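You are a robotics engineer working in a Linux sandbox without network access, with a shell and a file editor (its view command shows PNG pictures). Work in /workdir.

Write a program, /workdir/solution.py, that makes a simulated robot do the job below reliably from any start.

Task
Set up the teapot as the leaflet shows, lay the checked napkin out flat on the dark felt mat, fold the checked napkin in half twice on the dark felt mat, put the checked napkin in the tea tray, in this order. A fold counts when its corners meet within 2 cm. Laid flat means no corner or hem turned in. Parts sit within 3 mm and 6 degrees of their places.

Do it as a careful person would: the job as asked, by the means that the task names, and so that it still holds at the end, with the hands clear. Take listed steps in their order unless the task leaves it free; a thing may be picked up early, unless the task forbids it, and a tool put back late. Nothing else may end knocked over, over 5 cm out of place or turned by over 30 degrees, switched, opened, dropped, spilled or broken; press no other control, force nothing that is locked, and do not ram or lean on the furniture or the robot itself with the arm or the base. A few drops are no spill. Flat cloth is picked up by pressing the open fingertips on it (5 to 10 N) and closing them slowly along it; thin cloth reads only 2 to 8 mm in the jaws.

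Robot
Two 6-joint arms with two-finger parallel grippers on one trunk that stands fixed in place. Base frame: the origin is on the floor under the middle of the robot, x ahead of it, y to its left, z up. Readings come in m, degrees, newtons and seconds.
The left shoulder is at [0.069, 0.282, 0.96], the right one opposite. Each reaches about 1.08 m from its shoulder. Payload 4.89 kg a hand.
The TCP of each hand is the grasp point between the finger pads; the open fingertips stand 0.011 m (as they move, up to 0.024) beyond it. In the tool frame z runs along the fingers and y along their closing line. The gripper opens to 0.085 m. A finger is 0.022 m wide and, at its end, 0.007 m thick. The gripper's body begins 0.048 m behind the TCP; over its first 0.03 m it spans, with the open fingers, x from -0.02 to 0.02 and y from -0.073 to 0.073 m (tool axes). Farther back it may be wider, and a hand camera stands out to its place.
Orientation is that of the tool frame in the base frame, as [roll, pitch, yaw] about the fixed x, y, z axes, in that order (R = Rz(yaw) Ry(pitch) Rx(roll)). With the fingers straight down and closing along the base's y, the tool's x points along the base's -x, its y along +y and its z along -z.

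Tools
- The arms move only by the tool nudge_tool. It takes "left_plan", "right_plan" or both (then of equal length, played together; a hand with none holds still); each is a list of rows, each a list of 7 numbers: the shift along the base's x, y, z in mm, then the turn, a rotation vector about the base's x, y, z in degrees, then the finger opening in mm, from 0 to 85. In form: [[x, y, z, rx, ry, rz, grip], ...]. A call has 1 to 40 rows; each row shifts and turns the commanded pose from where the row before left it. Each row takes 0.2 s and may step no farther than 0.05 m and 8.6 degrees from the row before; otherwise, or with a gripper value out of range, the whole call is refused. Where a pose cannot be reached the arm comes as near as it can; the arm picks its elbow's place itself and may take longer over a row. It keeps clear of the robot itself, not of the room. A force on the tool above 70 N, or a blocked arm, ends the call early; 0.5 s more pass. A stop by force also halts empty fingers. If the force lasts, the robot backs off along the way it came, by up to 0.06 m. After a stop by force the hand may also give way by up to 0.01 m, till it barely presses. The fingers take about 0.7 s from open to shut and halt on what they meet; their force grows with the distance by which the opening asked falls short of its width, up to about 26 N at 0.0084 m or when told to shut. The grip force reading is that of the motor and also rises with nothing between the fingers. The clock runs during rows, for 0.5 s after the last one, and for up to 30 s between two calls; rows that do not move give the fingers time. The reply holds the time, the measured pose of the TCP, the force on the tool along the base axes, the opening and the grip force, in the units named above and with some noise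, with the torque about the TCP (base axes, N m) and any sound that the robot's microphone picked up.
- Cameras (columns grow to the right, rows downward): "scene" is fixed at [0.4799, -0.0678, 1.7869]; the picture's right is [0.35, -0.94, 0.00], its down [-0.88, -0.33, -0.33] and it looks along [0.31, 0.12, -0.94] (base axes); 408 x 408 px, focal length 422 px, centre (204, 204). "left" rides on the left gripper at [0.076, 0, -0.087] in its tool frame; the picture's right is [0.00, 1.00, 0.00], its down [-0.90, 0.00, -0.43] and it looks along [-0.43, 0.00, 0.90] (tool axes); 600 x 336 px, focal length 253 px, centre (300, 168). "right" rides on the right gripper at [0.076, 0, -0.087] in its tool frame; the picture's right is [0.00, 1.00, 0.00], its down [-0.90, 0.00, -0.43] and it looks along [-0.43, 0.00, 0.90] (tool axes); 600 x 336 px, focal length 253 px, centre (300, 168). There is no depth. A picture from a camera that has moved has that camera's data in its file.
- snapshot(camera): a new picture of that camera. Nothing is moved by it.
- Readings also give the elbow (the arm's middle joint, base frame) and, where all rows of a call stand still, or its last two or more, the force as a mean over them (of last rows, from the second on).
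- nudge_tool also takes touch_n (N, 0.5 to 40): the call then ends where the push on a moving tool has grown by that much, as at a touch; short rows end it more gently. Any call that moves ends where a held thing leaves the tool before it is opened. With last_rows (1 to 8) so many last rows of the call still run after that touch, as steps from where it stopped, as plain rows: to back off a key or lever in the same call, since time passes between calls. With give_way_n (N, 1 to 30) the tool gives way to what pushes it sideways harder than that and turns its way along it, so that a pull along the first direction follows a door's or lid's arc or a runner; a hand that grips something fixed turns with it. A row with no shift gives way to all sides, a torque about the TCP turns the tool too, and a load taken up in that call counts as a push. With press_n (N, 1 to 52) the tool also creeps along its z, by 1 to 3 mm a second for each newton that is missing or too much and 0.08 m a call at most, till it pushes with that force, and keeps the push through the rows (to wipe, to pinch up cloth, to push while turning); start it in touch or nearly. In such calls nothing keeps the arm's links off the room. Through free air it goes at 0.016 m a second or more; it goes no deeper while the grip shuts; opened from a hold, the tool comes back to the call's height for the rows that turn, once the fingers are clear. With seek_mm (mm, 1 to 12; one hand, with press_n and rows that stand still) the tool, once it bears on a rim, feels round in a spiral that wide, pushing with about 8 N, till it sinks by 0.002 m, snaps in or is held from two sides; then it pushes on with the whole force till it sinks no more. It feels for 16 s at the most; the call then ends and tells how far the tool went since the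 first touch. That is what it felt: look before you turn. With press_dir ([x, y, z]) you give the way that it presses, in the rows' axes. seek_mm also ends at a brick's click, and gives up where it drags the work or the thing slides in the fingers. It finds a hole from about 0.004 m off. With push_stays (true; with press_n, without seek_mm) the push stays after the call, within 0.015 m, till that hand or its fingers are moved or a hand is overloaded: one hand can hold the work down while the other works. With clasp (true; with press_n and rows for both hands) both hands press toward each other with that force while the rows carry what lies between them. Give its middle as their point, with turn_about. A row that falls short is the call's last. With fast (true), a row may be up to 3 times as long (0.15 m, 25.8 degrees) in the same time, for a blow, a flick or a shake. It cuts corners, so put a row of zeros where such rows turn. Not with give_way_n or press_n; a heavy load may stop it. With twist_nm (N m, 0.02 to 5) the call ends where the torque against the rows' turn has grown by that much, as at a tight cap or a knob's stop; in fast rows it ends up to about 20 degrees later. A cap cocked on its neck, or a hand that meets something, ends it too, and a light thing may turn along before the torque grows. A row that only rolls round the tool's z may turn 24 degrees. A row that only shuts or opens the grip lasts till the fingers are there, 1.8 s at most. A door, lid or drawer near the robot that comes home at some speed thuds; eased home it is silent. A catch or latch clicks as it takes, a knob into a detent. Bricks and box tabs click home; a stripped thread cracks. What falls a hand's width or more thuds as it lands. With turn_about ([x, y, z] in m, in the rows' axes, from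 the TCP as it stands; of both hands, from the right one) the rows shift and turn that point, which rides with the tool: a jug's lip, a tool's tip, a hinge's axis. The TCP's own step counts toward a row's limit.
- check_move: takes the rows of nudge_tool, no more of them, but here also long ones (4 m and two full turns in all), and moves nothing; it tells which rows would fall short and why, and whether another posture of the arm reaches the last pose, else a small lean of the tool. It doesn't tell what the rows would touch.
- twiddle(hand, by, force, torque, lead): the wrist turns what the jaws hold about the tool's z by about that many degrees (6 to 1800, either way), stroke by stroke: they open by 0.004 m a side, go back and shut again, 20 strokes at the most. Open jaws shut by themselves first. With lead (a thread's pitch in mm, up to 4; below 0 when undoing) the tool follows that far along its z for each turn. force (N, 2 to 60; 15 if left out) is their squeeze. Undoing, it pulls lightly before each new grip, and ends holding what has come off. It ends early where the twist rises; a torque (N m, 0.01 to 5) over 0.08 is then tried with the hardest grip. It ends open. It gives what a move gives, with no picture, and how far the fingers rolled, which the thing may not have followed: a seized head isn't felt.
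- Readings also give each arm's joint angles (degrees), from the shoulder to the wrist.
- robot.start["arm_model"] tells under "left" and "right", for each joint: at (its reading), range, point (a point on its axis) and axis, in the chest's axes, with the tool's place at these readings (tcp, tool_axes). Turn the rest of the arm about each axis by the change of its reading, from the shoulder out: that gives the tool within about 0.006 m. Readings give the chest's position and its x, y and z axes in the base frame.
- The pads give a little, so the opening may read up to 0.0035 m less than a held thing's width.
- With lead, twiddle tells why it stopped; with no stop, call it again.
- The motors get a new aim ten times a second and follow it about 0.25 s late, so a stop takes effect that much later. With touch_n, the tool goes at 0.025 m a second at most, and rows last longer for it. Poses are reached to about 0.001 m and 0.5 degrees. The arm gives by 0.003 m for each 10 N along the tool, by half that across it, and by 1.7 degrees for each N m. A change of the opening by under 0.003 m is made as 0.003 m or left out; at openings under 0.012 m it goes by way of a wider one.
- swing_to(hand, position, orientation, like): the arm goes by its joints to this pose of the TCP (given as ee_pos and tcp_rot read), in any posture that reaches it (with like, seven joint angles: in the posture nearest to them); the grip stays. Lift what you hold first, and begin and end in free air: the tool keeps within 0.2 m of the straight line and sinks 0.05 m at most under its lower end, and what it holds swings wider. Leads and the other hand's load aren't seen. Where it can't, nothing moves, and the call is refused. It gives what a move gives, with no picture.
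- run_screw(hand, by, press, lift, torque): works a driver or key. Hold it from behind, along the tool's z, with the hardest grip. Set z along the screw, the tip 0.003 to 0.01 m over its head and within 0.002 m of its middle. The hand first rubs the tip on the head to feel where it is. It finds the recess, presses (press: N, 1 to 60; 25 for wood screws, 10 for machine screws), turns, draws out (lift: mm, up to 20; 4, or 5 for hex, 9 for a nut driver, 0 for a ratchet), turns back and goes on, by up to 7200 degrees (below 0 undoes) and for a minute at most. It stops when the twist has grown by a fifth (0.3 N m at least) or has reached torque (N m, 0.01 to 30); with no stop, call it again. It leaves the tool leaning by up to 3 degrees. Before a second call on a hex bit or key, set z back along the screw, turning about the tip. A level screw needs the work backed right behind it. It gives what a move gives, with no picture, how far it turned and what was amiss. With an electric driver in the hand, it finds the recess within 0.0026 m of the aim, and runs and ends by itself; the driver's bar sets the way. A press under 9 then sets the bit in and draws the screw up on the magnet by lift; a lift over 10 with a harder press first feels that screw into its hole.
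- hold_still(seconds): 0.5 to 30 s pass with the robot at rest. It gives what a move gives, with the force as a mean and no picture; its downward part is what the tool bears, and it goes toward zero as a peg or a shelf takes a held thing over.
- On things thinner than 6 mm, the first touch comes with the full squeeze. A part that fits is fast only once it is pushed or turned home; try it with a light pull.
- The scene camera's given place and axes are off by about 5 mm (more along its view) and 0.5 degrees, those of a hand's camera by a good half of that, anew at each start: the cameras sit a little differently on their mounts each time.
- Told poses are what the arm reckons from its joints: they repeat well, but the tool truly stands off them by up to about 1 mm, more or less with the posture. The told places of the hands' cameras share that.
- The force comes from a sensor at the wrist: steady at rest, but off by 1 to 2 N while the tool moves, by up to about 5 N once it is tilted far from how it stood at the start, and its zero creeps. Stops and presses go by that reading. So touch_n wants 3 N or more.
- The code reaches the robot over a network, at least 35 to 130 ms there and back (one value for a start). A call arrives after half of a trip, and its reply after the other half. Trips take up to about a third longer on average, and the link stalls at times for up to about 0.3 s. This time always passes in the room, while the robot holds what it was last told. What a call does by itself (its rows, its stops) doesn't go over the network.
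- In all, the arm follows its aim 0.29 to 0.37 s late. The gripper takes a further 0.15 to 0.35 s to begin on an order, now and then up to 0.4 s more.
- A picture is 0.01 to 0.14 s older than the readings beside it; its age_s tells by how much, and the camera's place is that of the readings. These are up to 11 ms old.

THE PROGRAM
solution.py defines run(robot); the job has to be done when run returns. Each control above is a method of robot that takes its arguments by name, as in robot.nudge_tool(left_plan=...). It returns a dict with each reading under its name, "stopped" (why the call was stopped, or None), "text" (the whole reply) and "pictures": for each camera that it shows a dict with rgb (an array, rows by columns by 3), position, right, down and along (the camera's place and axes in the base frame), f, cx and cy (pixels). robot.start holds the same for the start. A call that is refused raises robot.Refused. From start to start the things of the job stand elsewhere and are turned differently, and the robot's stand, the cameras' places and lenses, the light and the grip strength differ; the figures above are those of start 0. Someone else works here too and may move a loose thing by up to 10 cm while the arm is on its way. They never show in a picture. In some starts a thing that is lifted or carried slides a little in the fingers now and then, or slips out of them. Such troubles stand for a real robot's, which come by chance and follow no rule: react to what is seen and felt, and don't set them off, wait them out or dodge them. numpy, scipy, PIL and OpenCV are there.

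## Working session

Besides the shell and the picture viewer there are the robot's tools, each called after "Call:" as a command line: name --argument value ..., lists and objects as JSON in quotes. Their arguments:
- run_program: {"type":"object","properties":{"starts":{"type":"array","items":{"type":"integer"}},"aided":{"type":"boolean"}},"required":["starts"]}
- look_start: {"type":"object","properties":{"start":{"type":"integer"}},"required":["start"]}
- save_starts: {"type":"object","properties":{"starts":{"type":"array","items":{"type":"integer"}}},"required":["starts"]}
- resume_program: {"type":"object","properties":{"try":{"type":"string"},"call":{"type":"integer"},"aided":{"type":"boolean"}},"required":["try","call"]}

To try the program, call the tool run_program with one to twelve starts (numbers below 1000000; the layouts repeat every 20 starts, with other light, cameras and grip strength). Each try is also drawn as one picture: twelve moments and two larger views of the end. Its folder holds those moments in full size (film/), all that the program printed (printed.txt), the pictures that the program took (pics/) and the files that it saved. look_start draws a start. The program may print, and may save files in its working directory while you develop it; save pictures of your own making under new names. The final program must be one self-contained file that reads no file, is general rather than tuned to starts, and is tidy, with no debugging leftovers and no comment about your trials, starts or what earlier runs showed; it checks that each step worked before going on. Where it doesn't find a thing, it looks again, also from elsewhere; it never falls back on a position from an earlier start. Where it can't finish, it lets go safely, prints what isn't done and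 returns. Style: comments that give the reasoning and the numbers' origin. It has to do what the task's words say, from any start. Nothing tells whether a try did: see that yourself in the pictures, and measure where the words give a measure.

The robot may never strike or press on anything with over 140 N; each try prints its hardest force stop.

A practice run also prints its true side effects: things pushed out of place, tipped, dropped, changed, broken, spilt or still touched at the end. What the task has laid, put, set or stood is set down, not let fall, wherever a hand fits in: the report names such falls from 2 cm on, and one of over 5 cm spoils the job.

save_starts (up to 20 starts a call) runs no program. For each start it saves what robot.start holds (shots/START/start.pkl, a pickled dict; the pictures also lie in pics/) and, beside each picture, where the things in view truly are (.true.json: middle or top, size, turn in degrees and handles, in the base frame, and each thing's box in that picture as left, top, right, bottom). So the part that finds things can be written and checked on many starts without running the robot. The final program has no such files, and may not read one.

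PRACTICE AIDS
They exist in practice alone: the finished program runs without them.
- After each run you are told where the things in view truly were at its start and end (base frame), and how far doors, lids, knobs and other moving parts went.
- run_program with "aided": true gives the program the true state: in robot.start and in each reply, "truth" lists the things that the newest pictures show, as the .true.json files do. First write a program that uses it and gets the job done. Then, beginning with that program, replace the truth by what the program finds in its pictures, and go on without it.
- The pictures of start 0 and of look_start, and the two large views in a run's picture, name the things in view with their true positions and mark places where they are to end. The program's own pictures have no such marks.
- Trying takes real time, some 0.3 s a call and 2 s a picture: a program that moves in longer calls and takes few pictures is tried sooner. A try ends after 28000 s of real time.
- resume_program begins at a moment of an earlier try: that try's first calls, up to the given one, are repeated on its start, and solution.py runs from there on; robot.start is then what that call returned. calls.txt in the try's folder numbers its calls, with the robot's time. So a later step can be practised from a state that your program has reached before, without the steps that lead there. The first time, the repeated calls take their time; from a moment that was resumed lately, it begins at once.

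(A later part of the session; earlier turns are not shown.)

View /workdir/v/a.png

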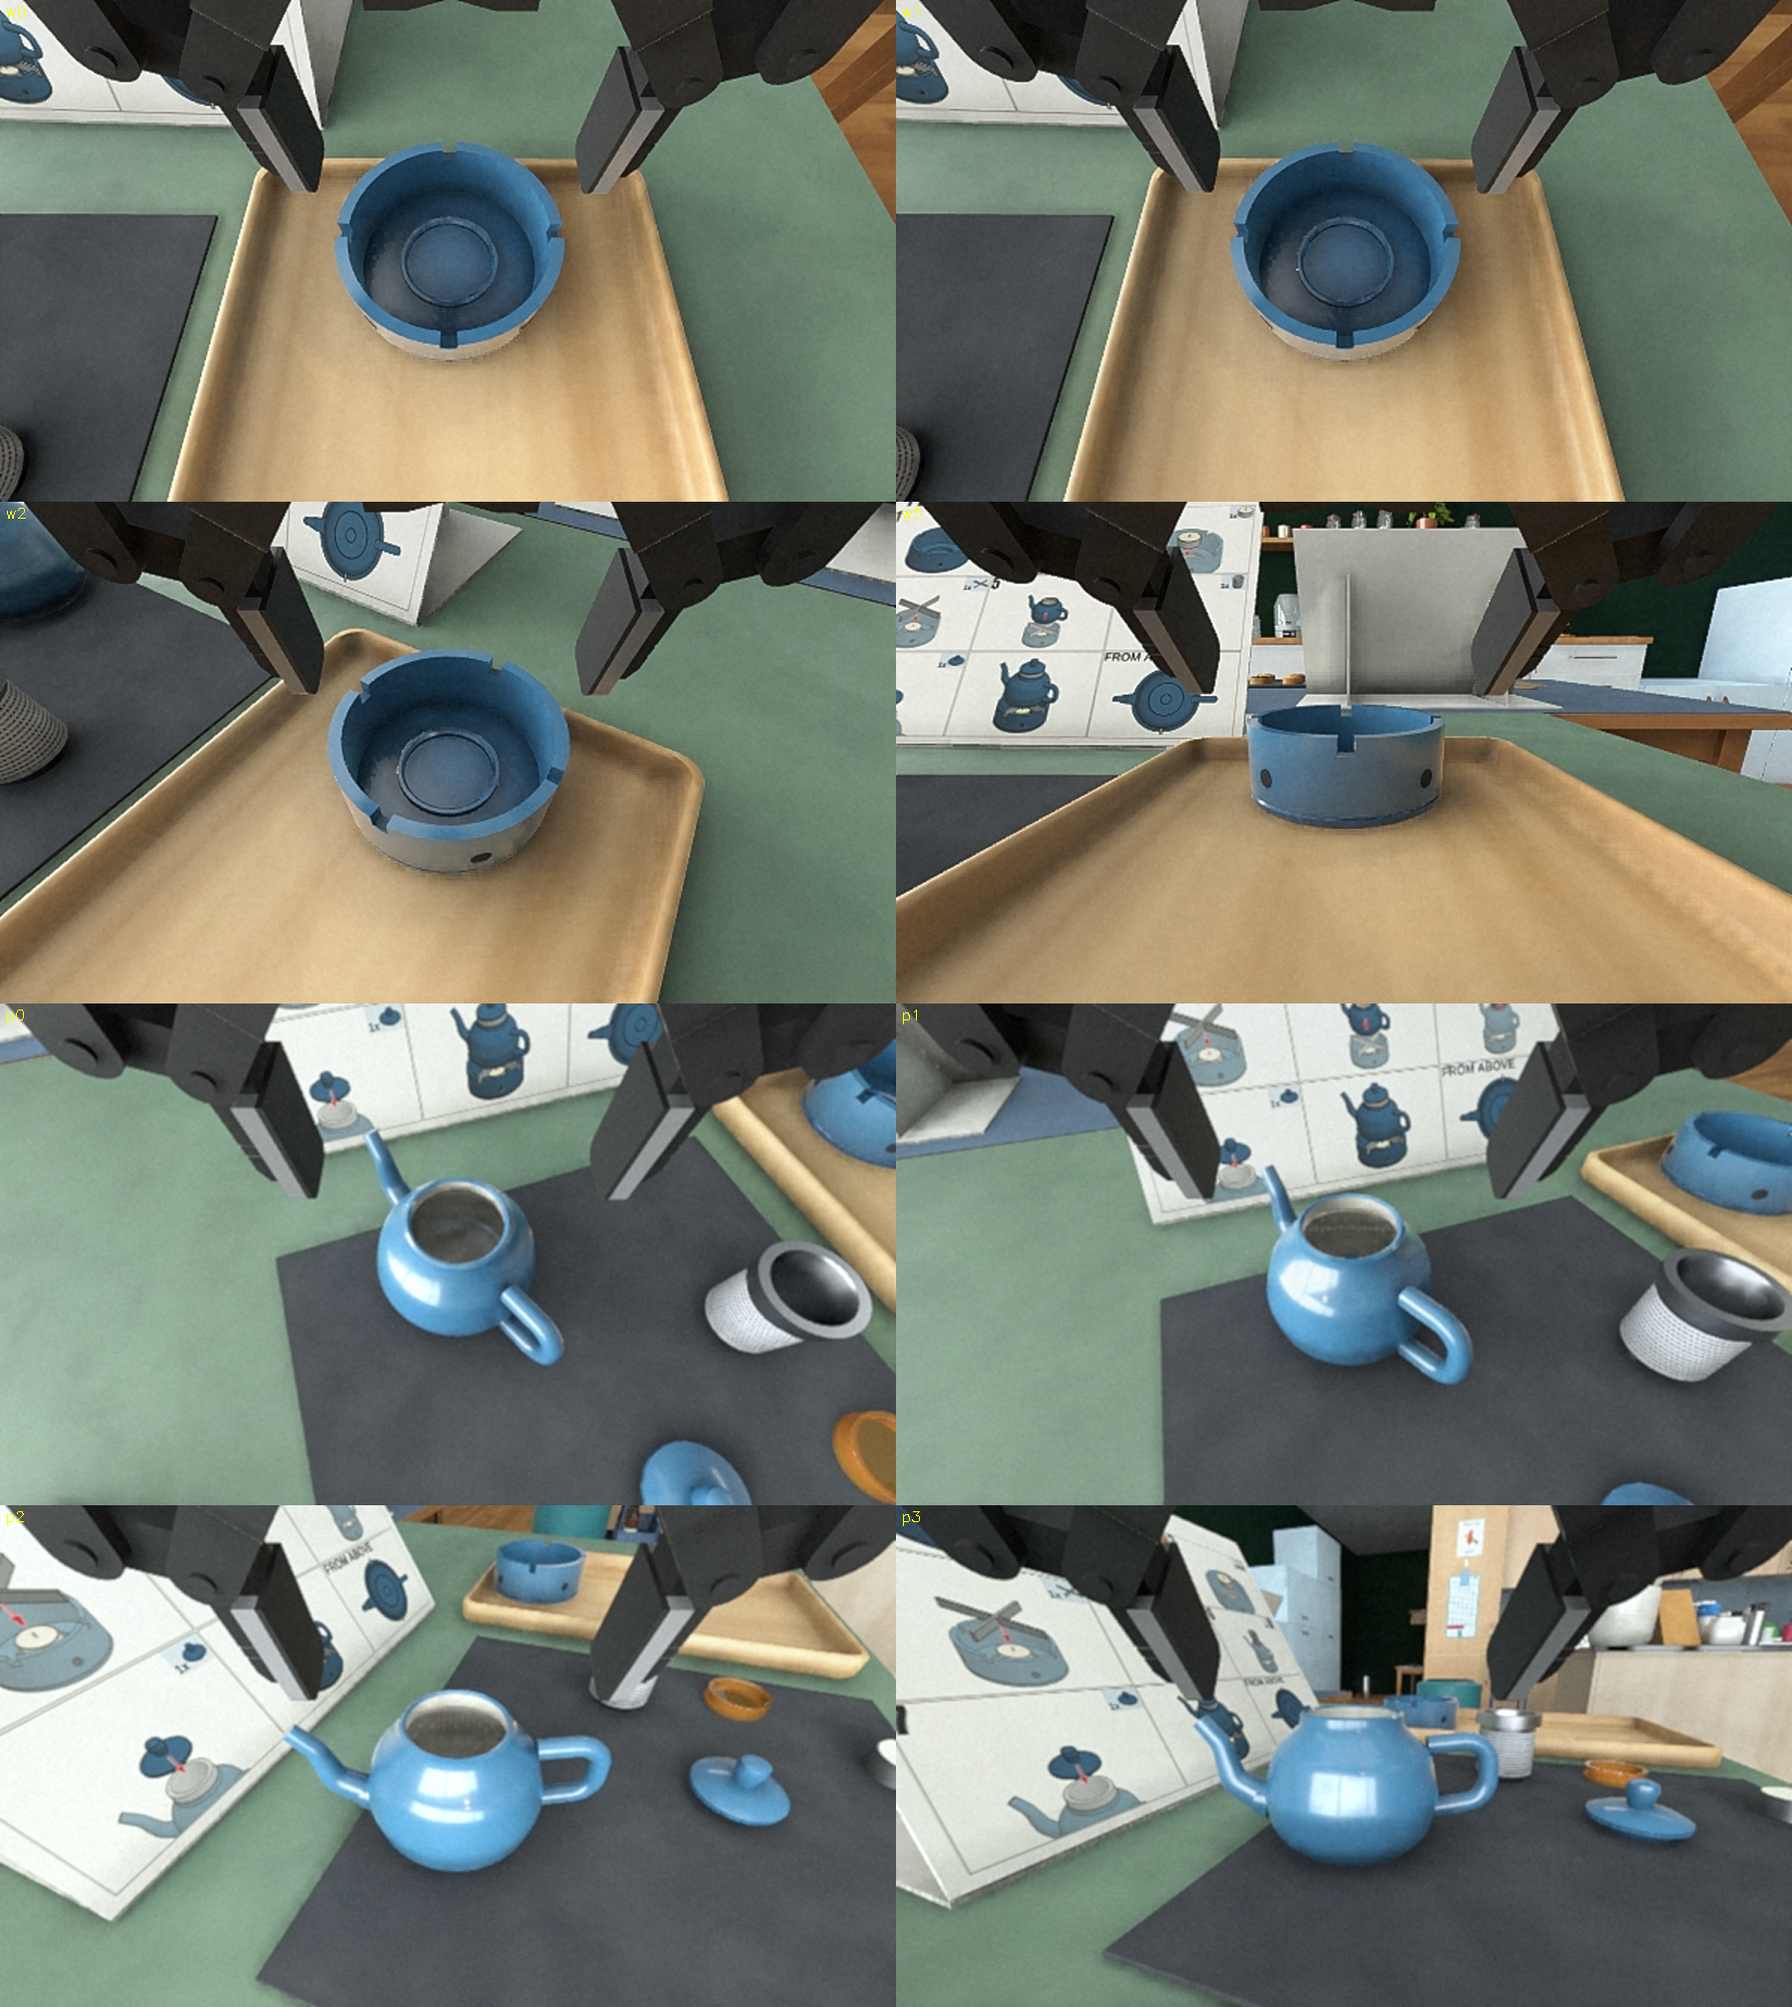

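View /workdir/v/b.png

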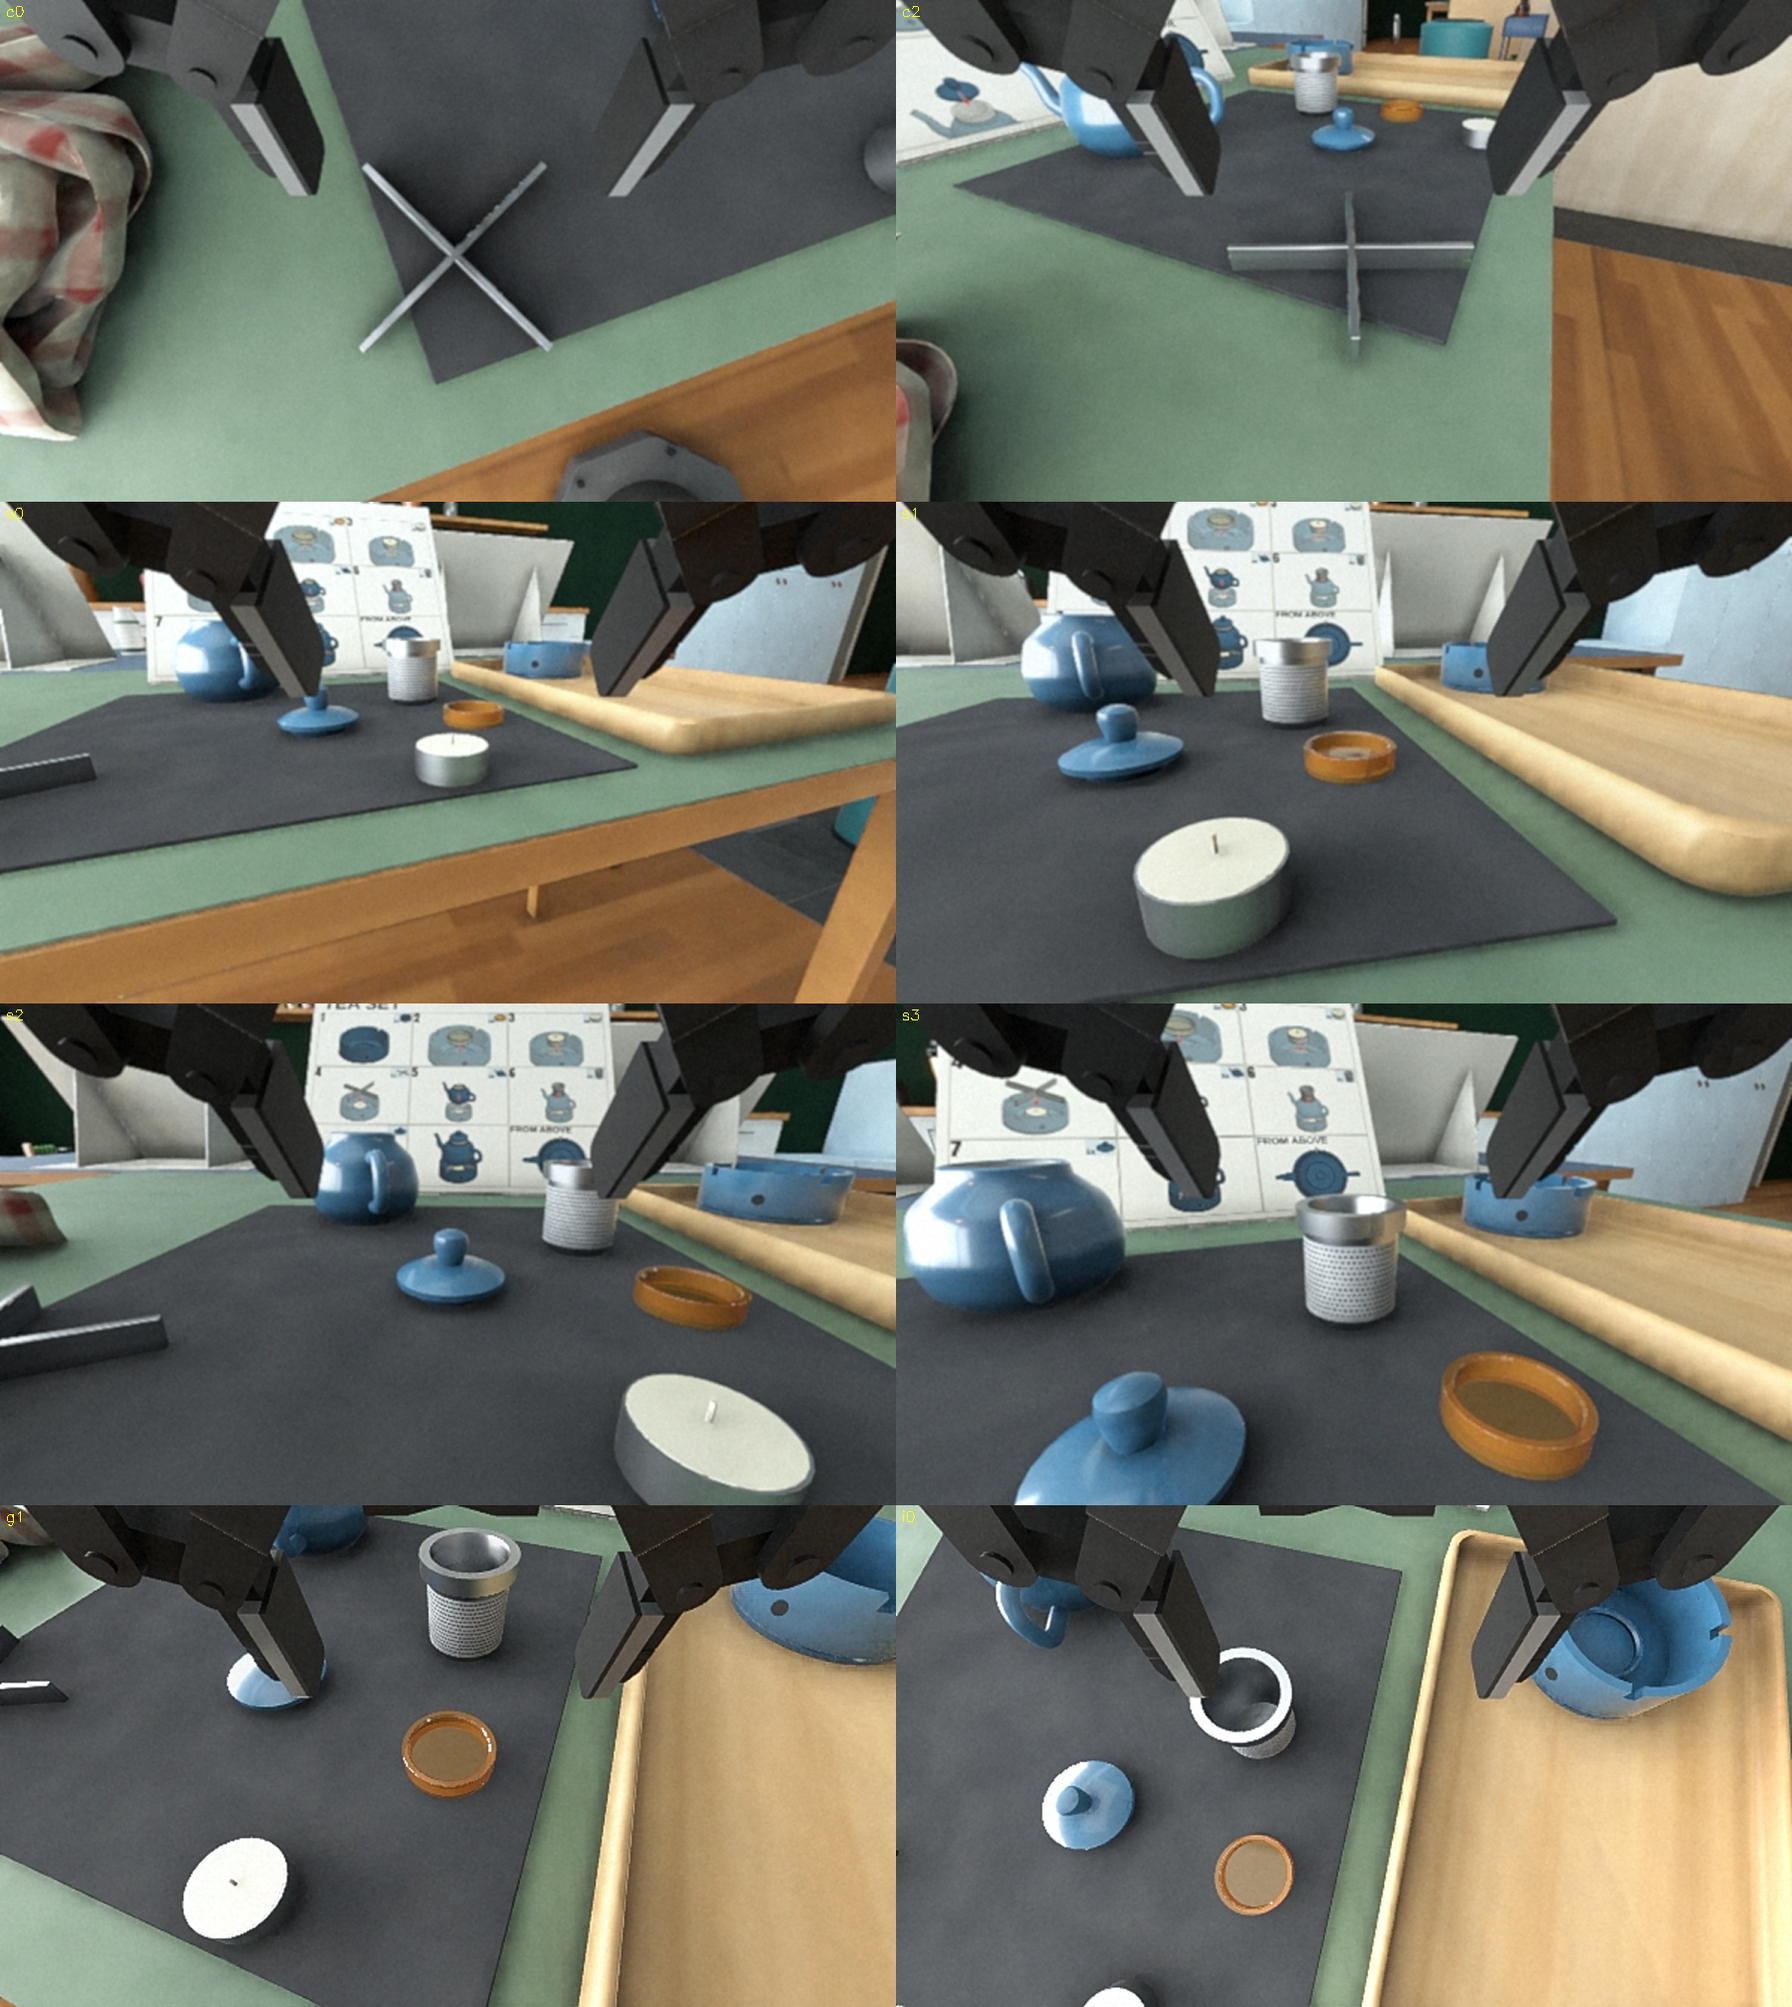

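```bash
cd /workdir/dev && cat > cal0.py <<'EOF'
import numpy as np, cv2, pickle, glob, sys, itertools
from scipy.spatial.transform import Rotation as Rot
from scipy.optimize import least_squares
class View:
    def __init__(s,pic,mount=np.zeros(6)):
        s.pic=pic; s.rgb=pic['rgb']
        A=np.array([pic['right'],pic['down'],pic['along']],float).T
        u,_,vt=np.linalg.svd(A); A=u@vt
        s.c=np.array(pic['position'])+A@mount[:3]; s.A=A@Rot.from_rotvec(mount[3:6]).as_matrix()
        s.f=pic['f']; s.pp=np.array([pic['cx'],pic['cy']])-0.5
    def px(s,P):
        q=(np.asarray(P)-s.c)@s.A
        return q[...,:2]/q[...,2:]*s.f+s.pp
    def ray(s,uv):
        uv=np.asarray(uv,float); d=np.concatenate([(uv-s.pp)/s.f,np.ones(uv.shape[:-1]+(1,))],-1)@s.A.T
        return d/np.linalg.norm(d,axis=-1,keepdims=True)
    def plane(s,uv,z):
        d=s.ray(uv); return s.c+d*((z-s.c[2])/d[...,2:])
def load(d,names):
    out=[]
    for n in names:
        r=pickle.load(open(f'{d}/{n}.pkl','rb')); out.append(list(r['pictures'].values())[0])
    return out
def calib(pics,extra=False):
    sift=cv2.SIFT_create(contrastThreshold=0.02,enable_precise_upscale=True)
    F=[]
    for p in pics:
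        g=cv2.cvtColor(p['rgb'],cv2.COLOR_RGB2GRAY); m=np.full(g.shape,255,np.uint8); m[200:,:230]=0; m[200:,370:]=0; m[320:]=0
        k,d=sift.detectAndCompute(g,m); F.append((np.array([x.pt for x in k]),d))
    M=[]
    for i,j in itertools.combinations(range(len(pics)),2):
        mm=cv2.BFMatcher().knnMatch(F[i][1],F[j][1],k=2)
        a=np.array([(m.queryIdx,m.trainIdx) for m,n in mm if m.distance<0.7*n.distance]).reshape(-1,2)
        if len(a)>5 and np.linalg.norm(pics[i]['position']-pics[j]['position'])>0.02: M.append((i,j,F[i][0][a[:,0]],F[j][0][a[:,1]]))
    def res(x):
        V=[View(p,x) for p in pics]; out=[]
        for i,j,a,b in M:
            if extra:
                def und(u):
                    w=(u-V[0].pp)/253; return V[0].pp+253*w*(1+x[6]+x[7]*(w**2).sum(1,keepdims=True))
                a=und(a); b=und(b)
            ra,rb=V[i].ray(a),V[j].ray(b); t=V[j].c-V[i].c; t/=np.linalg.norm(t)
            na,nb=np.cross(t,ra),np.cross(t,rb)
            out.append(253*(na*rb).sum(1)/np.sqrt((na**2).sum(1)+(nb**2).sum(1)))
        return np.concatenate(out)
    x=np.zeros(8 if extra else 6)
    for s in (3,1,0.3):
        o=least_squares(res,x,loss='cauchy',f_scale=s,x_scale=0.003); x=o.x
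    r=res(x); ok=np.abs(r)<1
    cov=np.linalg.inv(o.jac.T@o.jac)*0.3**2
    print(len(r),ok.sum(),'rms',r[ok].std().round(3),'mm',(x[:3]*1000).round(2),'deg',np.degrees(x[3:6]).round(3),x[6:],'sd',(np.sqrt(np.diag(cov))*1000).round(2))
    return x
if __name__=='__main__':
    d='../runs/004_start0'
    Rn=[f'w{i}' for i in range(8)]+[f'{k}{i}' for k in 'igtl' for i in range(4)]
    Ln=[f'p{i}' for i in range(5)]+[f'{k}{i}' for k in 'cs' for i in range(4)]
    out={}
    for h,n in (('right',Rn),('left',Ln)):
        P=load(d,n); out[h]=calib(P); calib(P,True); calib(P[::2]); calib(P[1::2])
    pickle.dump(out,open('mount0.pkl','wb'))
EOF
time python3 cal0.py
```

```text
960 97 rms 0.426 mm [  6.35 -10.05   5.39] deg [-1.703 -2.086  0.877] [] sd [0.26 0.46 0.33 1.94 1.29 0.85]
960 960 rms 0.0 mm [-20168183.63    383319.4    -855459.36] deg [76.983 60.277 79.108] [-9.99999991e-01  6.05471997e-07] sd [8.03391541e+08 1.01961008e+08 1.33906969e+08 1.25530550e+05
 9.72027100e+04 1.31466200e+05 2.10000000e-01 2.50000000e-01]
254 30 rms 0.299 mm [  5.   -12.67  14.14] deg [-2.241 -2.609 -0.181] [] sd [0.62 0.42 0.92 1.31 3.12 1.89]
246 33 rms 0.452 mm [  7.5  -27.51   7.21] deg [-2.353 -4.715  0.465] [] sd [0.88 1.37 1.18 2.69 3.38 1.86]
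945 345 rms 0.316 mm [3.35 0.72 2.1 ] deg [-0.434 -0.124 -0.082] [] sd [0.27 0.27 0.71 0.9  1.15 0.82]
945 945 rms 0.0 mm [-11941824.73   -338700.21    615691.94] deg [-126.579    5.202 -120.038] [-9.99999464e-01 -2.06535689e-07] sd [2.78759553e+08 4.37745297e+07 5.49255229e+07 1.41593520e+05
 3.02508050e+05 1.41923660e+05 2.50000000e-01 2.80000000e-01]
245 70 rms 0.33 mm [ 4.44 -1.2   4.04] deg [-0.523 -0.208 -0.235] [] sd [0.6  0.69 1.02 1.27 2.39 1.31]
152 53 rms 0.35 mm [9.68 2.25 5.86] deg [-1.58   0.612 -0.936] [] sd [2.37 1.26 0.6  1.86 2.75 1.72]
real	2m9.994s
user	2m12.356s
sys	0m0.936s
```

```bash
cd /workdir/dev && cat > m1.py <<'EOF'
from cal0 import *
d='../runs/004_start0'
Rn=[f'w{i}' for i in range(8)]+[f'{k}{i}' for k in 'igtl' for i in range(4)]
Ln=[f'p{i}' for i in range(5)]+[f'{k}{i}' for k in 'cs' for i in range(4)]
ims=[]
for n in (Rn,Ln):
    S=np.array([p['rgb'] for p in load(d,n)]).astype(np.float32)
    ims.append(np.clip(255*(S.mean(0)/255)**0.7,0,255).astype(np.uint8)[150:,:,::-1])
cv2.imwrite('../v/a.png',cv2.resize(np.vstack(ims),None,fx=2.5,fy=2.5,interpolation=cv2.INTER_CUBIC))
EOF
python3 m1.py
```

```text
(no output)
```

View /workdir/v/a.png

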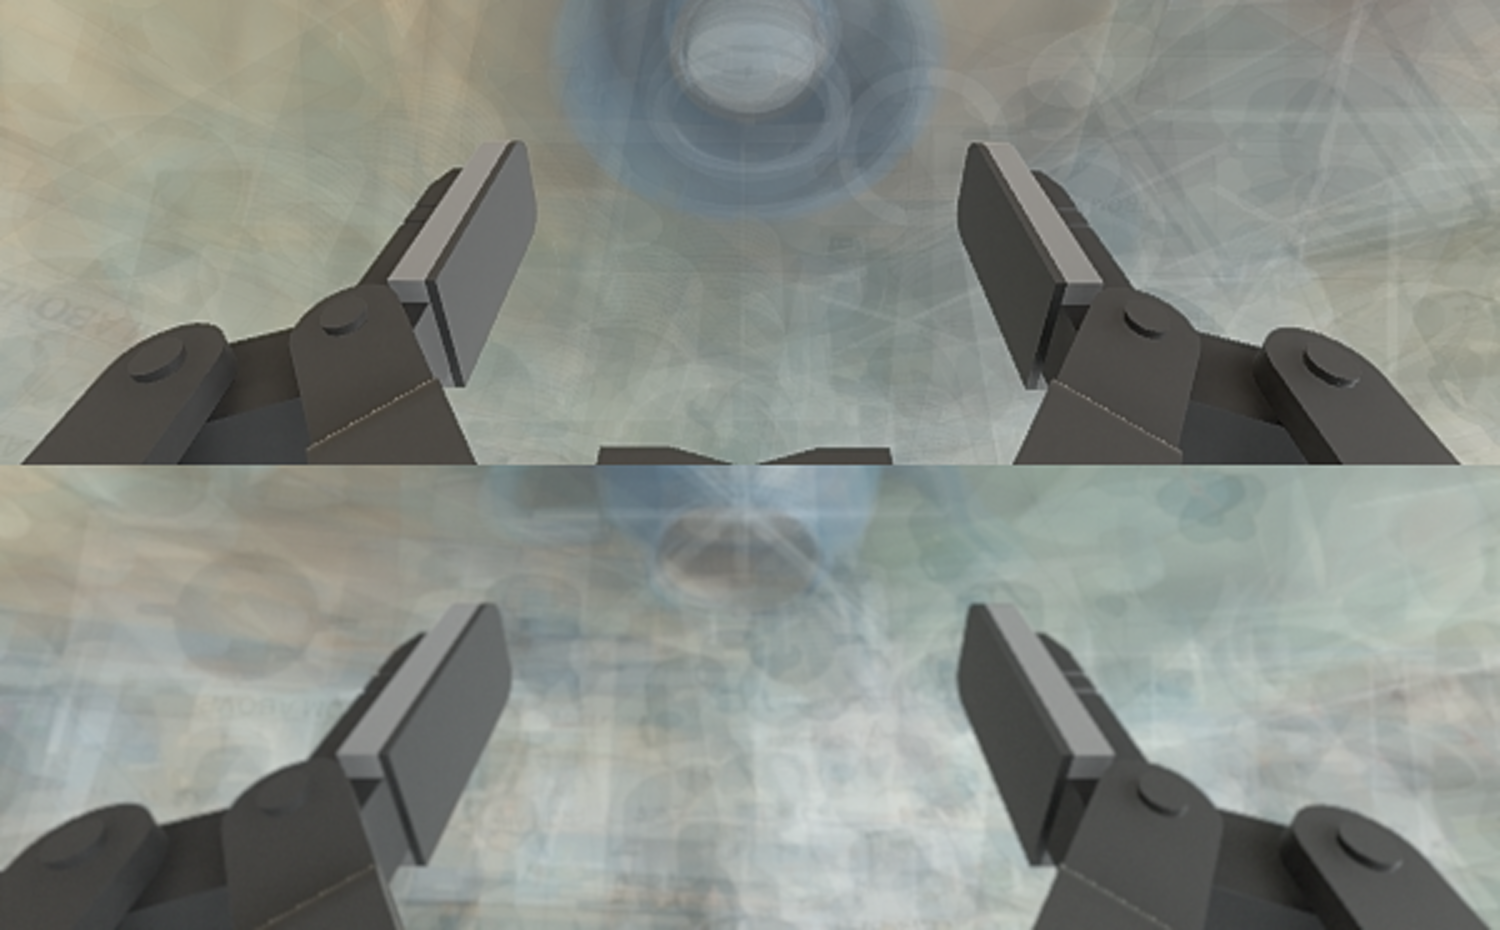

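```bash
cd /workdir/dev && cat > cal1.py <<'EOF'
from cal0 import *
def calib(pics,extra=False,verbose=True):
    sift=cv2.SIFT_create(contrastThreshold=0.02,enable_precise_upscale=True)
    F=[]
    m=np.full((336,600),255,np.uint8)
    P=np.array([(0,300),(100,255),(165,195),(228,192),(228,270),(205,315),(300,315),(300,336),(0,336)]); Q=P.copy(); Q[:,0]=600-Q[:,0]
    cv2.fillPoly(m,[P],0); cv2.fillPoly(m,[Q],0)
    for p in pics:
        g=cv2.cvtColor(p['rgb'],cv2.COLOR_RGB2GRAY)
        k,d=sift.detectAndCompute(g,m); F.append((np.array([x.pt for x in k]),d))
    I=[];J=[];a_=[];b_=[]
    V=[View(p) for p in pics]
    for i,j in itertools.combinations(range(len(pics)),2):
        mm=cv2.BFMatcher().knnMatch(F[i][1],F[j][1],k=2)
        a=np.array([(m.queryIdx,m.trainIdx) for m,n in mm if m.distance<0.7*n.distance]).reshape(-1,2)
        if len(a)>3 and np.linalg.norm(pics[i]['position']-pics[j]['position'])>0.02:
            I+=[i]*len(a);J+=[j]*len(a);a_.append(F[i][0][a[:,0]]);b_.append(F[j][0][a[:,1]])
    I=np.array(I);J=np.array(J);a=(np.vstack(a_)-V[0].pp)/253;b=(np.vstack(b_)-V[0].pp)/253
    A0=np.array([v.A for v in V]); C0=np.array([v.c for v in V])
    def res(x,k=slice(None)):
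        A=A0@Rot.from_rotvec(x[3:6]).as_matrix(); C=C0+A0@x[:3]
        def ray(w,I):
            if extra: w=w*(1+x[6]+x[7]*(w**2).sum(1,keepdims=True))
            r=np.einsum('nij,nj->ni',A[I],np.c_[w,np.ones(len(w))]); return r
        ra,rb=ray(a[k],I[k]),ray(b[k],J[k]); t=C[J[k]]-C[I[k]]
        na,nb=np.cross(t,ra),np.cross(t,rb)
        return 253*(na*rb).sum(1)/np.sqrt((na**2).sum(1)+(nb**2).sum(1))
    x=np.zeros(8 if extra else 6)
    for s in (3,1,0.3):
        k=np.abs(res(x))<4*s
        o=least_squares(res,x,loss='cauchy',f_scale=s,x_scale=0.003,args=(k,),max_nfev=30); x=o.x
    r=res(x); ok=np.abs(r)<1
    cov=np.linalg.inv(o.jac.T@o.jac)*0.3**2
    print(len(r),ok.sum(),'rms',r[ok].std().round(3),'mm',(x[:3]*1000).round(2),'deg',np.degrees(x[3:6]).round(3),x[6:].round(4),'sd',(np.sqrt(np.diag(cov))*1000).round(2))
    return x
if __name__=='__main__':
    d='../runs/004_start0'
    Rn=[f'w{i}' for i in range(8)]+[f'{k}{i}' for k in 'igtl' for i in range(4)]
    Ln=[f'p{i}' for i in range(5)]+[f'{k}{i}' for k in 'cs' for i in range(4)]
    out={}
    for h,n,e in (('right',Rn,['r1','r2','r3','r4']),('left',Ln,[f'l{i}' for i in range(1,7)])):
        P=load(d,n)+load('../runs/003_start0',e); out[h]=calib(P); calib(P,True); calib(P[::2]); calib(P[1::2])
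    pickle.dump(out,open('mount0.pkl','wb'))
EOF
time python3 cal1.py
```

```text
2119 289 rms 0.451 mm [ 0.69  0.77 -3.93] deg [ 0.187  0.063 -0.3  ] [] sd [0.22 0.31 0.22 1.04 0.77 0.36]
2119 285 rms 0.434 mm [ 0.45  0.36 -5.15] deg [ 0.083  0.118 -0.336] [-0.0071  0.0024] sd [0.2  0.31 0.56 1.18 0.72 0.39 2.56 1.06]
369 42 rms 0.415 mm [ 1.4   8.02 -5.59] deg [ 1.786 -0.258  0.259] [] sd [0.41 0.32 0.56 1.25 2.26 1.14]
665 107 rms 0.376 mm [ 1.36  0.52 -3.43] deg [ 0.325  0.098 -0.355] [] sd [0.35 0.88 0.73 2.15 0.83 0.7 ]
4162 2061 rms 0.325 mm [3.53 1.07 2.93] deg [-0.324 -0.08  -0.08 ] [] sd [0.17 0.17 0.11 0.22 0.26 0.16]
4162 2057 rms 0.322 mm [3.5  0.99 2.58] deg [-0.336 -0.081 -0.08 ] [-0.0011 -0.0004] sd [0.17 0.18 0.24 0.27 0.26 0.16 0.82 0.54]
1019 473 rms 0.288 mm [3.57 0.53 3.18] deg [-0.334 -0.047 -0.045] [] sd [0.31 0.51 0.23 0.44 0.59 0.35]
746 327 rms 0.332 mm [3.52 1.58 2.94] deg [-0.278 -0.099 -0.04 ] [] sd [0.61 0.31 0.2  0.6  0.67 0.67]
real	0m12.422s
user	0m17.744s
sys	0m1.033s
```

```bash
cd /workdir/dev && cat > m2.py <<'EOF'
from cal0 import *
d='../runs/004_start0'
Rn=[f'w{i}' for i in range(8)]+[f'{k}{i}' for k in 'igtl' for i in range(4)]
pics=load(d,Rn)
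sift=cv2.SIFT_create(contrastThreshold=0.02,enable_precise_upscale=True)
m=np.full((336,600),255,np.uint8)
P=np.array([(0,300),(100,255),(165,195),(228,192),(228,270),(205,315),(300,315),(300,336),(0,336)]); Q=P.copy(); Q[:,0]=600-Q[:,0]
cv2.fillPoly(m,[P],0); cv2.fillPoly(m,[Q],0)
F=[sift.detectAndCompute(cv2.cvtColor(p['rgb'],cv2.COLOR_RGB2GRAY),m) for p in pics]
print([len(f[0]) for f in F])
out=[]
for i,j in [(0,2),(4,5),(9,13)]:
    mm=[m for m,n in cv2.BFMatcher().knnMatch(F[i][1],F[j][1],k=2) if m.distance<0.7*n.distance]
    out.append(cv2.drawMatches(pics[i]['rgb'][:,:,::-1].copy(),F[i][0],pics[j]['rgb'][:,:,::-1].copy(),F[j][0],mm,None))
cv2.imwrite('../v/a.png',np.vstack(out))
EOF
python3 m2.py
```

```text
[156, 133, 142, 174, 233, 220, 181, 153, 86, 154, 136, 239, 39, 93, 96, 179, 74, 91, 96, 198, 90, 129, 100, 228]
```

View /workdir/v/a.png

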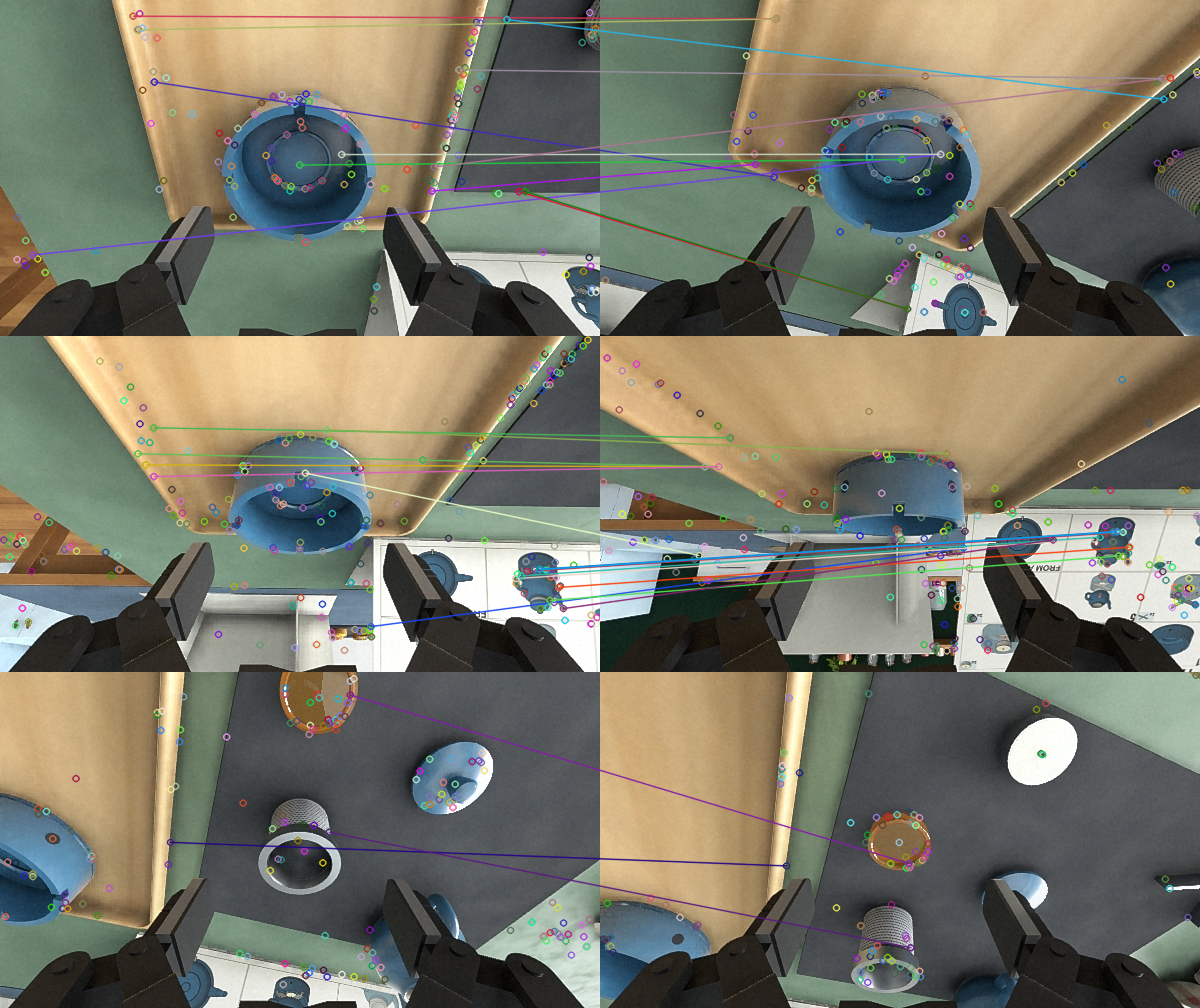

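```bash
cd /workdir/dev && cat > meas.py <<'EOF'
from cal0 import *
d='../runs/004_start0'
Rn=[f'w{i}' for i in range(8)]+[f'{k}{i}' for k in 'igtl' for i in range(4)]
Ln=[f'p{i}' for i in range(5)]+[f'{k}{i}' for k in 'cs' for i in range(4)]
PIC={n:p for n,p in zip(Rn+Ln,load(d,Rn+Ln))}
for n,p in zip(['R1','R2','R3','R4']+[f'L{i}' for i in range(1,7)],load('../runs/003_start0',['r1','r2','r3','r4']+[f'l{i}' for i in range(1,7)])): PIC[n]=p
Rn+=['R1','R2','R3','R4']; Ln+=['L1','L5','L6']
IMG={n:cv2.GaussianBlur(p['rgb'].astype(np.float32),(0,0),0.7) for n,p in PIC.items()}
m=np.full((336,600),255,np.uint8)
P=np.array([(0,300),(100,255),(165,195),(228,192),(228,270),(205,315),(300,315),(300,336),(0,336)]); Q=P.copy(); Q[:,0]=600-Q[:,0]
cv2.fillPoly(m,[P],0); cv2.fillPoly(m,[Q],0); FREE=m>0
def search(v,img,P,T,reach,mask=FREE):
    uv=v.px(P); t=v.px(P+1e-4*T)-uv; t/=np.linalg.norm(t,axis=1,keepdims=True)+1e-12; n=np.c_[-t[:,1],t[:,0]]
    ok=((P-v.c)@v.A[:,2]>0.02)&(uv[:,0]>4)&(uv[:,0]<595)&(uv[:,1]>4)&(uv[:,1]<331)
    ui=np.clip(np.nan_to_num(uv),0,[599,335]).astype(int)
    if mask is not None: ok&=mask[ui[:,1],ui[:,0]]
    s=np.arange(-reach-1,reach+1.01,0.5)
    S=0
    for a in (-1.5,0,1.5):
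        q=np.clip(uv[:,None]+s[None,:,None]*n[:,None]+a*t[:,None],-5,700).astype(np.float32)
        S=S+cv2.remap(img,q[...,0],q[...,1],cv2.INTER_LINEAR,borderMode=cv2.BORDER_REPLICATE)/3
    g=np.linalg.norm(S[:,2:]-S[:,:-2],axis=2); s=s[1:-1]
    pk=(g[:,1:-1]>=g[:,2:])&(g[:,1:-1]>=g[:,:-2])
    sc=pk*g[:,1:-1]*np.exp(-0.5*(s[1:-1]/reach)**2)
    k=sc.argmax(1)+1; i=np.arange(len(k)); a,b,c=g[i,k-1],g[i,k],g[i,k+1]
    off=s[k]+0.25*(a-c)/np.minimum(a-2*b+c,-1e-6)
    ok&=(sc.max(1)>6)
    return uv+off[:,None]*n,n,ok
def seg(a,b,n):
    a=np.array(a,float);b=np.array(b,float); return a+np.linspace(0.05,0.95,n)[:,None]*(b-a),np.tile((b-a)/np.linalg.norm(b-a),(n,1))
TH=np.linspace(0,2*np.pi,60,endpoint=False)
def circ(x,y,z,r): return np.c_[x+r*np.cos(TH),y+r*np.sin(TH),z+0*TH],np.c_[-np.sin(TH),np.cos(TH),0*TH]
def solve(par,free,model,names,reaches=(8,4,2,1.5,1.5),mask=FREE):
    def views(par): return {n:View(PIC[n],np.array([par[('R' if n in Rn else 'L')+str(k)] for k in range(6)])) for n in names}
    for reach in reaches:
        V=views(par); obs={}
        for n in names:
            P,T,vis=model(par,V[n]); uv,nn,ok=search(V[n],IMG[n],P,T,reach,mask); obs[n]=(uv,nn,ok&vis)
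        def res(x):
            q=dict(par); q.update(zip(free,x)); V=views(q)
            return np.concatenate([((V[n].px(model(q,V[n])[0])-obs[n][0])*obs[n][1]).sum(1)[obs[n][2]] for n in names])
        x=np.array([par[k] for k in free])
        r=res(x); J=np.array([(res(x+1e-5*e)-r)/1e-5 for e in np.eye(len(x))]).T
        dx=np.zeros(len(x))
        for it in range(10):
            w=1/(1+((r+J@dx)/(reach/4))**2); H=J.T@(J*w[:,None])+np.eye(len(x))*100; dx=-np.linalg.solve(H,J.T@(w*r))
        par.update(zip(free,x+dx))
    r=r+J@dx
    print('n',len(r),'med',np.median(np.abs(r)).round(3),' '.join(f'{k}={par[k]*1000:.2f}' for k in free))
    return par
def draw(par,model,names,out,box=None,sc=2,cols=3):
    ims=[]
    for n in names:
        v=View(PIC[n],np.array([par[('R' if n in Rn else 'L')+str(k)] for k in range(6)]))
        P,T,vis=model(par,v); uv=v.px(P[vis])
        im=cv2.resize(PIC[n]['rgb'][:,:,::-1],None,fx=sc,fy=sc,interpolation=cv2.INTER_CUBIC)
        for u in uv:
            if np.abs(u).max()<1000: cv2.circle(im,tuple(((u+0.5)*sc-0.5).round().astype(int).tolist()),1,(0,0,255),-1)
        if box:
            c=np.clip(np.median(uv,0),box,[600-box,336-box]); x,y=((c-box)*sc).astype(int); im=im[y:y+2*box*sc,x:x+2*box*sc]
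        ims.append(im[::-1,::-1])
    while len(ims)%cols: ims.append(ims[0]*0)
    cv2.imwrite(out,np.vstack([np.hstack(ims[i:i+cols]) for i in range(0,len(ims),cols)]))
def cat(L): return tuple(np.concatenate(x) for x in zip(*L))
def outward(P,c,v):
    return ((P-c)[:,:2]*(v.c-P)[:,:2]).sum(1)
if __name__=='__main__':
    M=pickle.load(open('mount0.pkl','rb'))
    par={f'R{k}':M['right'][k] for k in range(6)}; par.update({f'L{k}':M['left'][k] for k in range(6)})
    par.update(mx=0.828,my=0.07,ma=0,mz=0.743,ms=0.18,wx=0.971,wy=-0.26,wz=0.79,wo=0.056,wi=0.049,tx=0.672,ty=-0.007,tz=0.759,tr=0.019,ix=0.86,iy=-0.037,iz=0.803,io=0.0275,ii=0.022)
    def model(q,v):
        L=[]; c,s=np.cos(q['ma']),np.sin(q['ma'])
        C=[np.array([q['mx']+q['ms']*(a*c-b*s),q['my']+q['ms']*(a*s+b*c),q['mz']]) for a,b in ((1,1),(-1,1),(-1,-1),(1,-1))]
        for i in range(4):
            P,T=seg(C[i],C[(i+1)%4],50); nrm=np.c_[T[:,1],-T[:,0],0*T[:,0]]
            L.append((P,T,(nrm*(v.c-P)).sum(1)<0))
        for x,y,z,r in (('wx','wy','wz','wo'),('wx','wy','wz','wi'),('tx','ty','tz','tr'),('ix','iy','iz','io'),('ix','iy','iz','ii')):
            P,T=circ(q[x],q[y],q[z],q[r]); L.append((P,T,np.full(len(P),(v.c[2]-q[z])>0.4*np.linalg.norm(v.c-P[0]))))
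        return cat(L)
    par=solve(par,list(par),model,Rn+Ln,(5,3,2,1.5,1.5))
    pickle.dump(par,open('par0.pkl','wb'))
    mo=[f'{h}{k}' for h in 'RL' for k in range(6)]
    solve(dict(par),[k for k in par if k[0]!='L'],model,Rn,(2,1.5,1.5))
    solve(dict(par),[k for k in par if k[0]!='R'],model,Ln,(2,1.5,1.5))
    print(M)
EOF
time python3 meas.py
```

```text
n 5533 med 0.177 R0=0.20 R1=0.97 R2=-4.40 R3=3.25 R4=2.30 R5=-5.08 L0=4.12 L1=3.41 L2=0.87 L3=-6.23 L4=-0.50 L5=-0.66 mx=828.08 my=70.00 ma=-0.54 mz=743.91 ms=179.74 wx=970.95 wy=-259.88 wz=791.62 wo=55.90 wi=49.76 tx=672.28 ty=-6.06 tz=760.55 tr=18.98 ix=859.57 iy=-36.92 iz=804.73 io=27.51 ii=21.69
n 4137 med 0.143 R0=0.23 R1=0.92 R2=-4.46 R3=3.08 R4=2.42 R5=-5.07 mx=828.06 my=70.08 ma=-0.48 mz=743.97 ms=179.78 wx=970.96 wy=-259.83 wz=791.57 wo=55.93 wi=49.80 tx=672.20 ty=-6.02 tz=760.56 tr=19.01 ix=859.54 iy=-36.85 iz=804.70 io=27.53 ii=21.72
n 1488 med 0.182 L0=2.80 L1=1.83 L2=2.46 L3=-5.64 L4=-0.51 L5=-0.61 mx=827.82 my=68.79 ma=-0.35 mz=741.81 ms=179.52 wx=970.57 wy=-259.47 wz=790.37 wo=55.24 wi=49.03 tx=672.23 ty=-7.47 tz=758.76 tr=18.37 ix=859.77 iy=-38.34 iz=802.52 io=27.62 ii=21.64
{'right': array([ 0.00069177,  0.00077225, -0.00392645,  0.00327017,  0.00109124,
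       -0.00524321]), 'left': array([ 0.00352853,  0.00106696,  0.00293127, -0.00565687, -0.0013946 ,
       -0.00139903])}
real	0m8.920s
user	0m9.590s
sys	0m0.304s
```

```bash
cd /workdir/dev && cat > fing.py <<'EOF'
from meas import *
# nominal camera in the tool frame
acc=[]
for i in range(20):
    s=pickle.load(open(f'../shots/{i}/start.pkl','rb'))
    for h in ('left','right'):
        R=Rot.from_euler('xyz',s[h+'_tcp_rot'],degrees=True).as_matrix(); p=s['pictures'][h]
        acc.append(np.r_[R.T@(p['position']-s[h+'_ee_pos']),R.T@p['along'],R.T@p['right']])
acc=np.array(acc); print(acc.mean(0).round(5),acc.std(0).round(5))
al=acc.mean(0)[3:6]; al[1]=0; al/=np.linalg.norm(al)
pos=acc.mean(0)[:3]*[1,0,1]
def tv(img,m): return View(dict(rgb=img,position=pos,right=[0,1,0],down=np.cross(al,[0,1,0]),along=al,f=253.,cx=300.,cy=168.),np.array(m)/1000)
mean={h:np.array([PIC[n]['rgb'] for n in N]).mean(0).astype(np.float32) for h,N in (('R',Rn),('L',Ln))}
MR=[0.23,0.92,-4.46,3.08,2.42,-5.07]; ML=[3.2,1.3,2.7,-5.65,-1.0,-1.0]
V={'R':tv(mean['R'],MR),'L':tv(mean['L'],ML)}
if __name__=='__main__':
    out=[]
    for X in (0.011,0.0175):
        row=[]
        for h in 'RL':
            y,z=np.meshgrid(np.arange(-0.075,0.075,0.0002),np.arange(-0.05,0.02,0.0002))
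            uv=V[h].px(np.dstack([X+0*y,y,z])).astype(np.float32)
            im=cv2.remap(mean[h],uv[...,0],uv[...,1],cv2.INTER_CUBIC); row.append(np.clip(255*(np.clip(im,0,255)/255)**0.6,0,255))
        im=np.dstack([row[0][...,1],row[0][:,::-1,1]*0.5+row[1][...,1]*0.5,row[1][...,1]])
        out.append(np.hstack([row[0][...,::-1],im]))
    im=np.vstack(out).astype(np.uint8)
    for k in range(0,750,50): im[:,k]=im[:,k]*0.8
    for k in range(0,700,50): im[k,:750]=im[k,:750]*0.8
    cv2.imwrite('../v/a.png',im)
EOF
python3 fing.py
```

```text
[ 7.6450e-02  1.1000e-04 -8.7000e-02 -4.3050e-01 -1.1000e-04  9.0259e-01
 -1.0000e-04  1.0000e+00  5.0000e-05] [0.0006  0.00069 0.00044 0.00075 0.00103 0.00036 0.00115 0.      0.00113]
```

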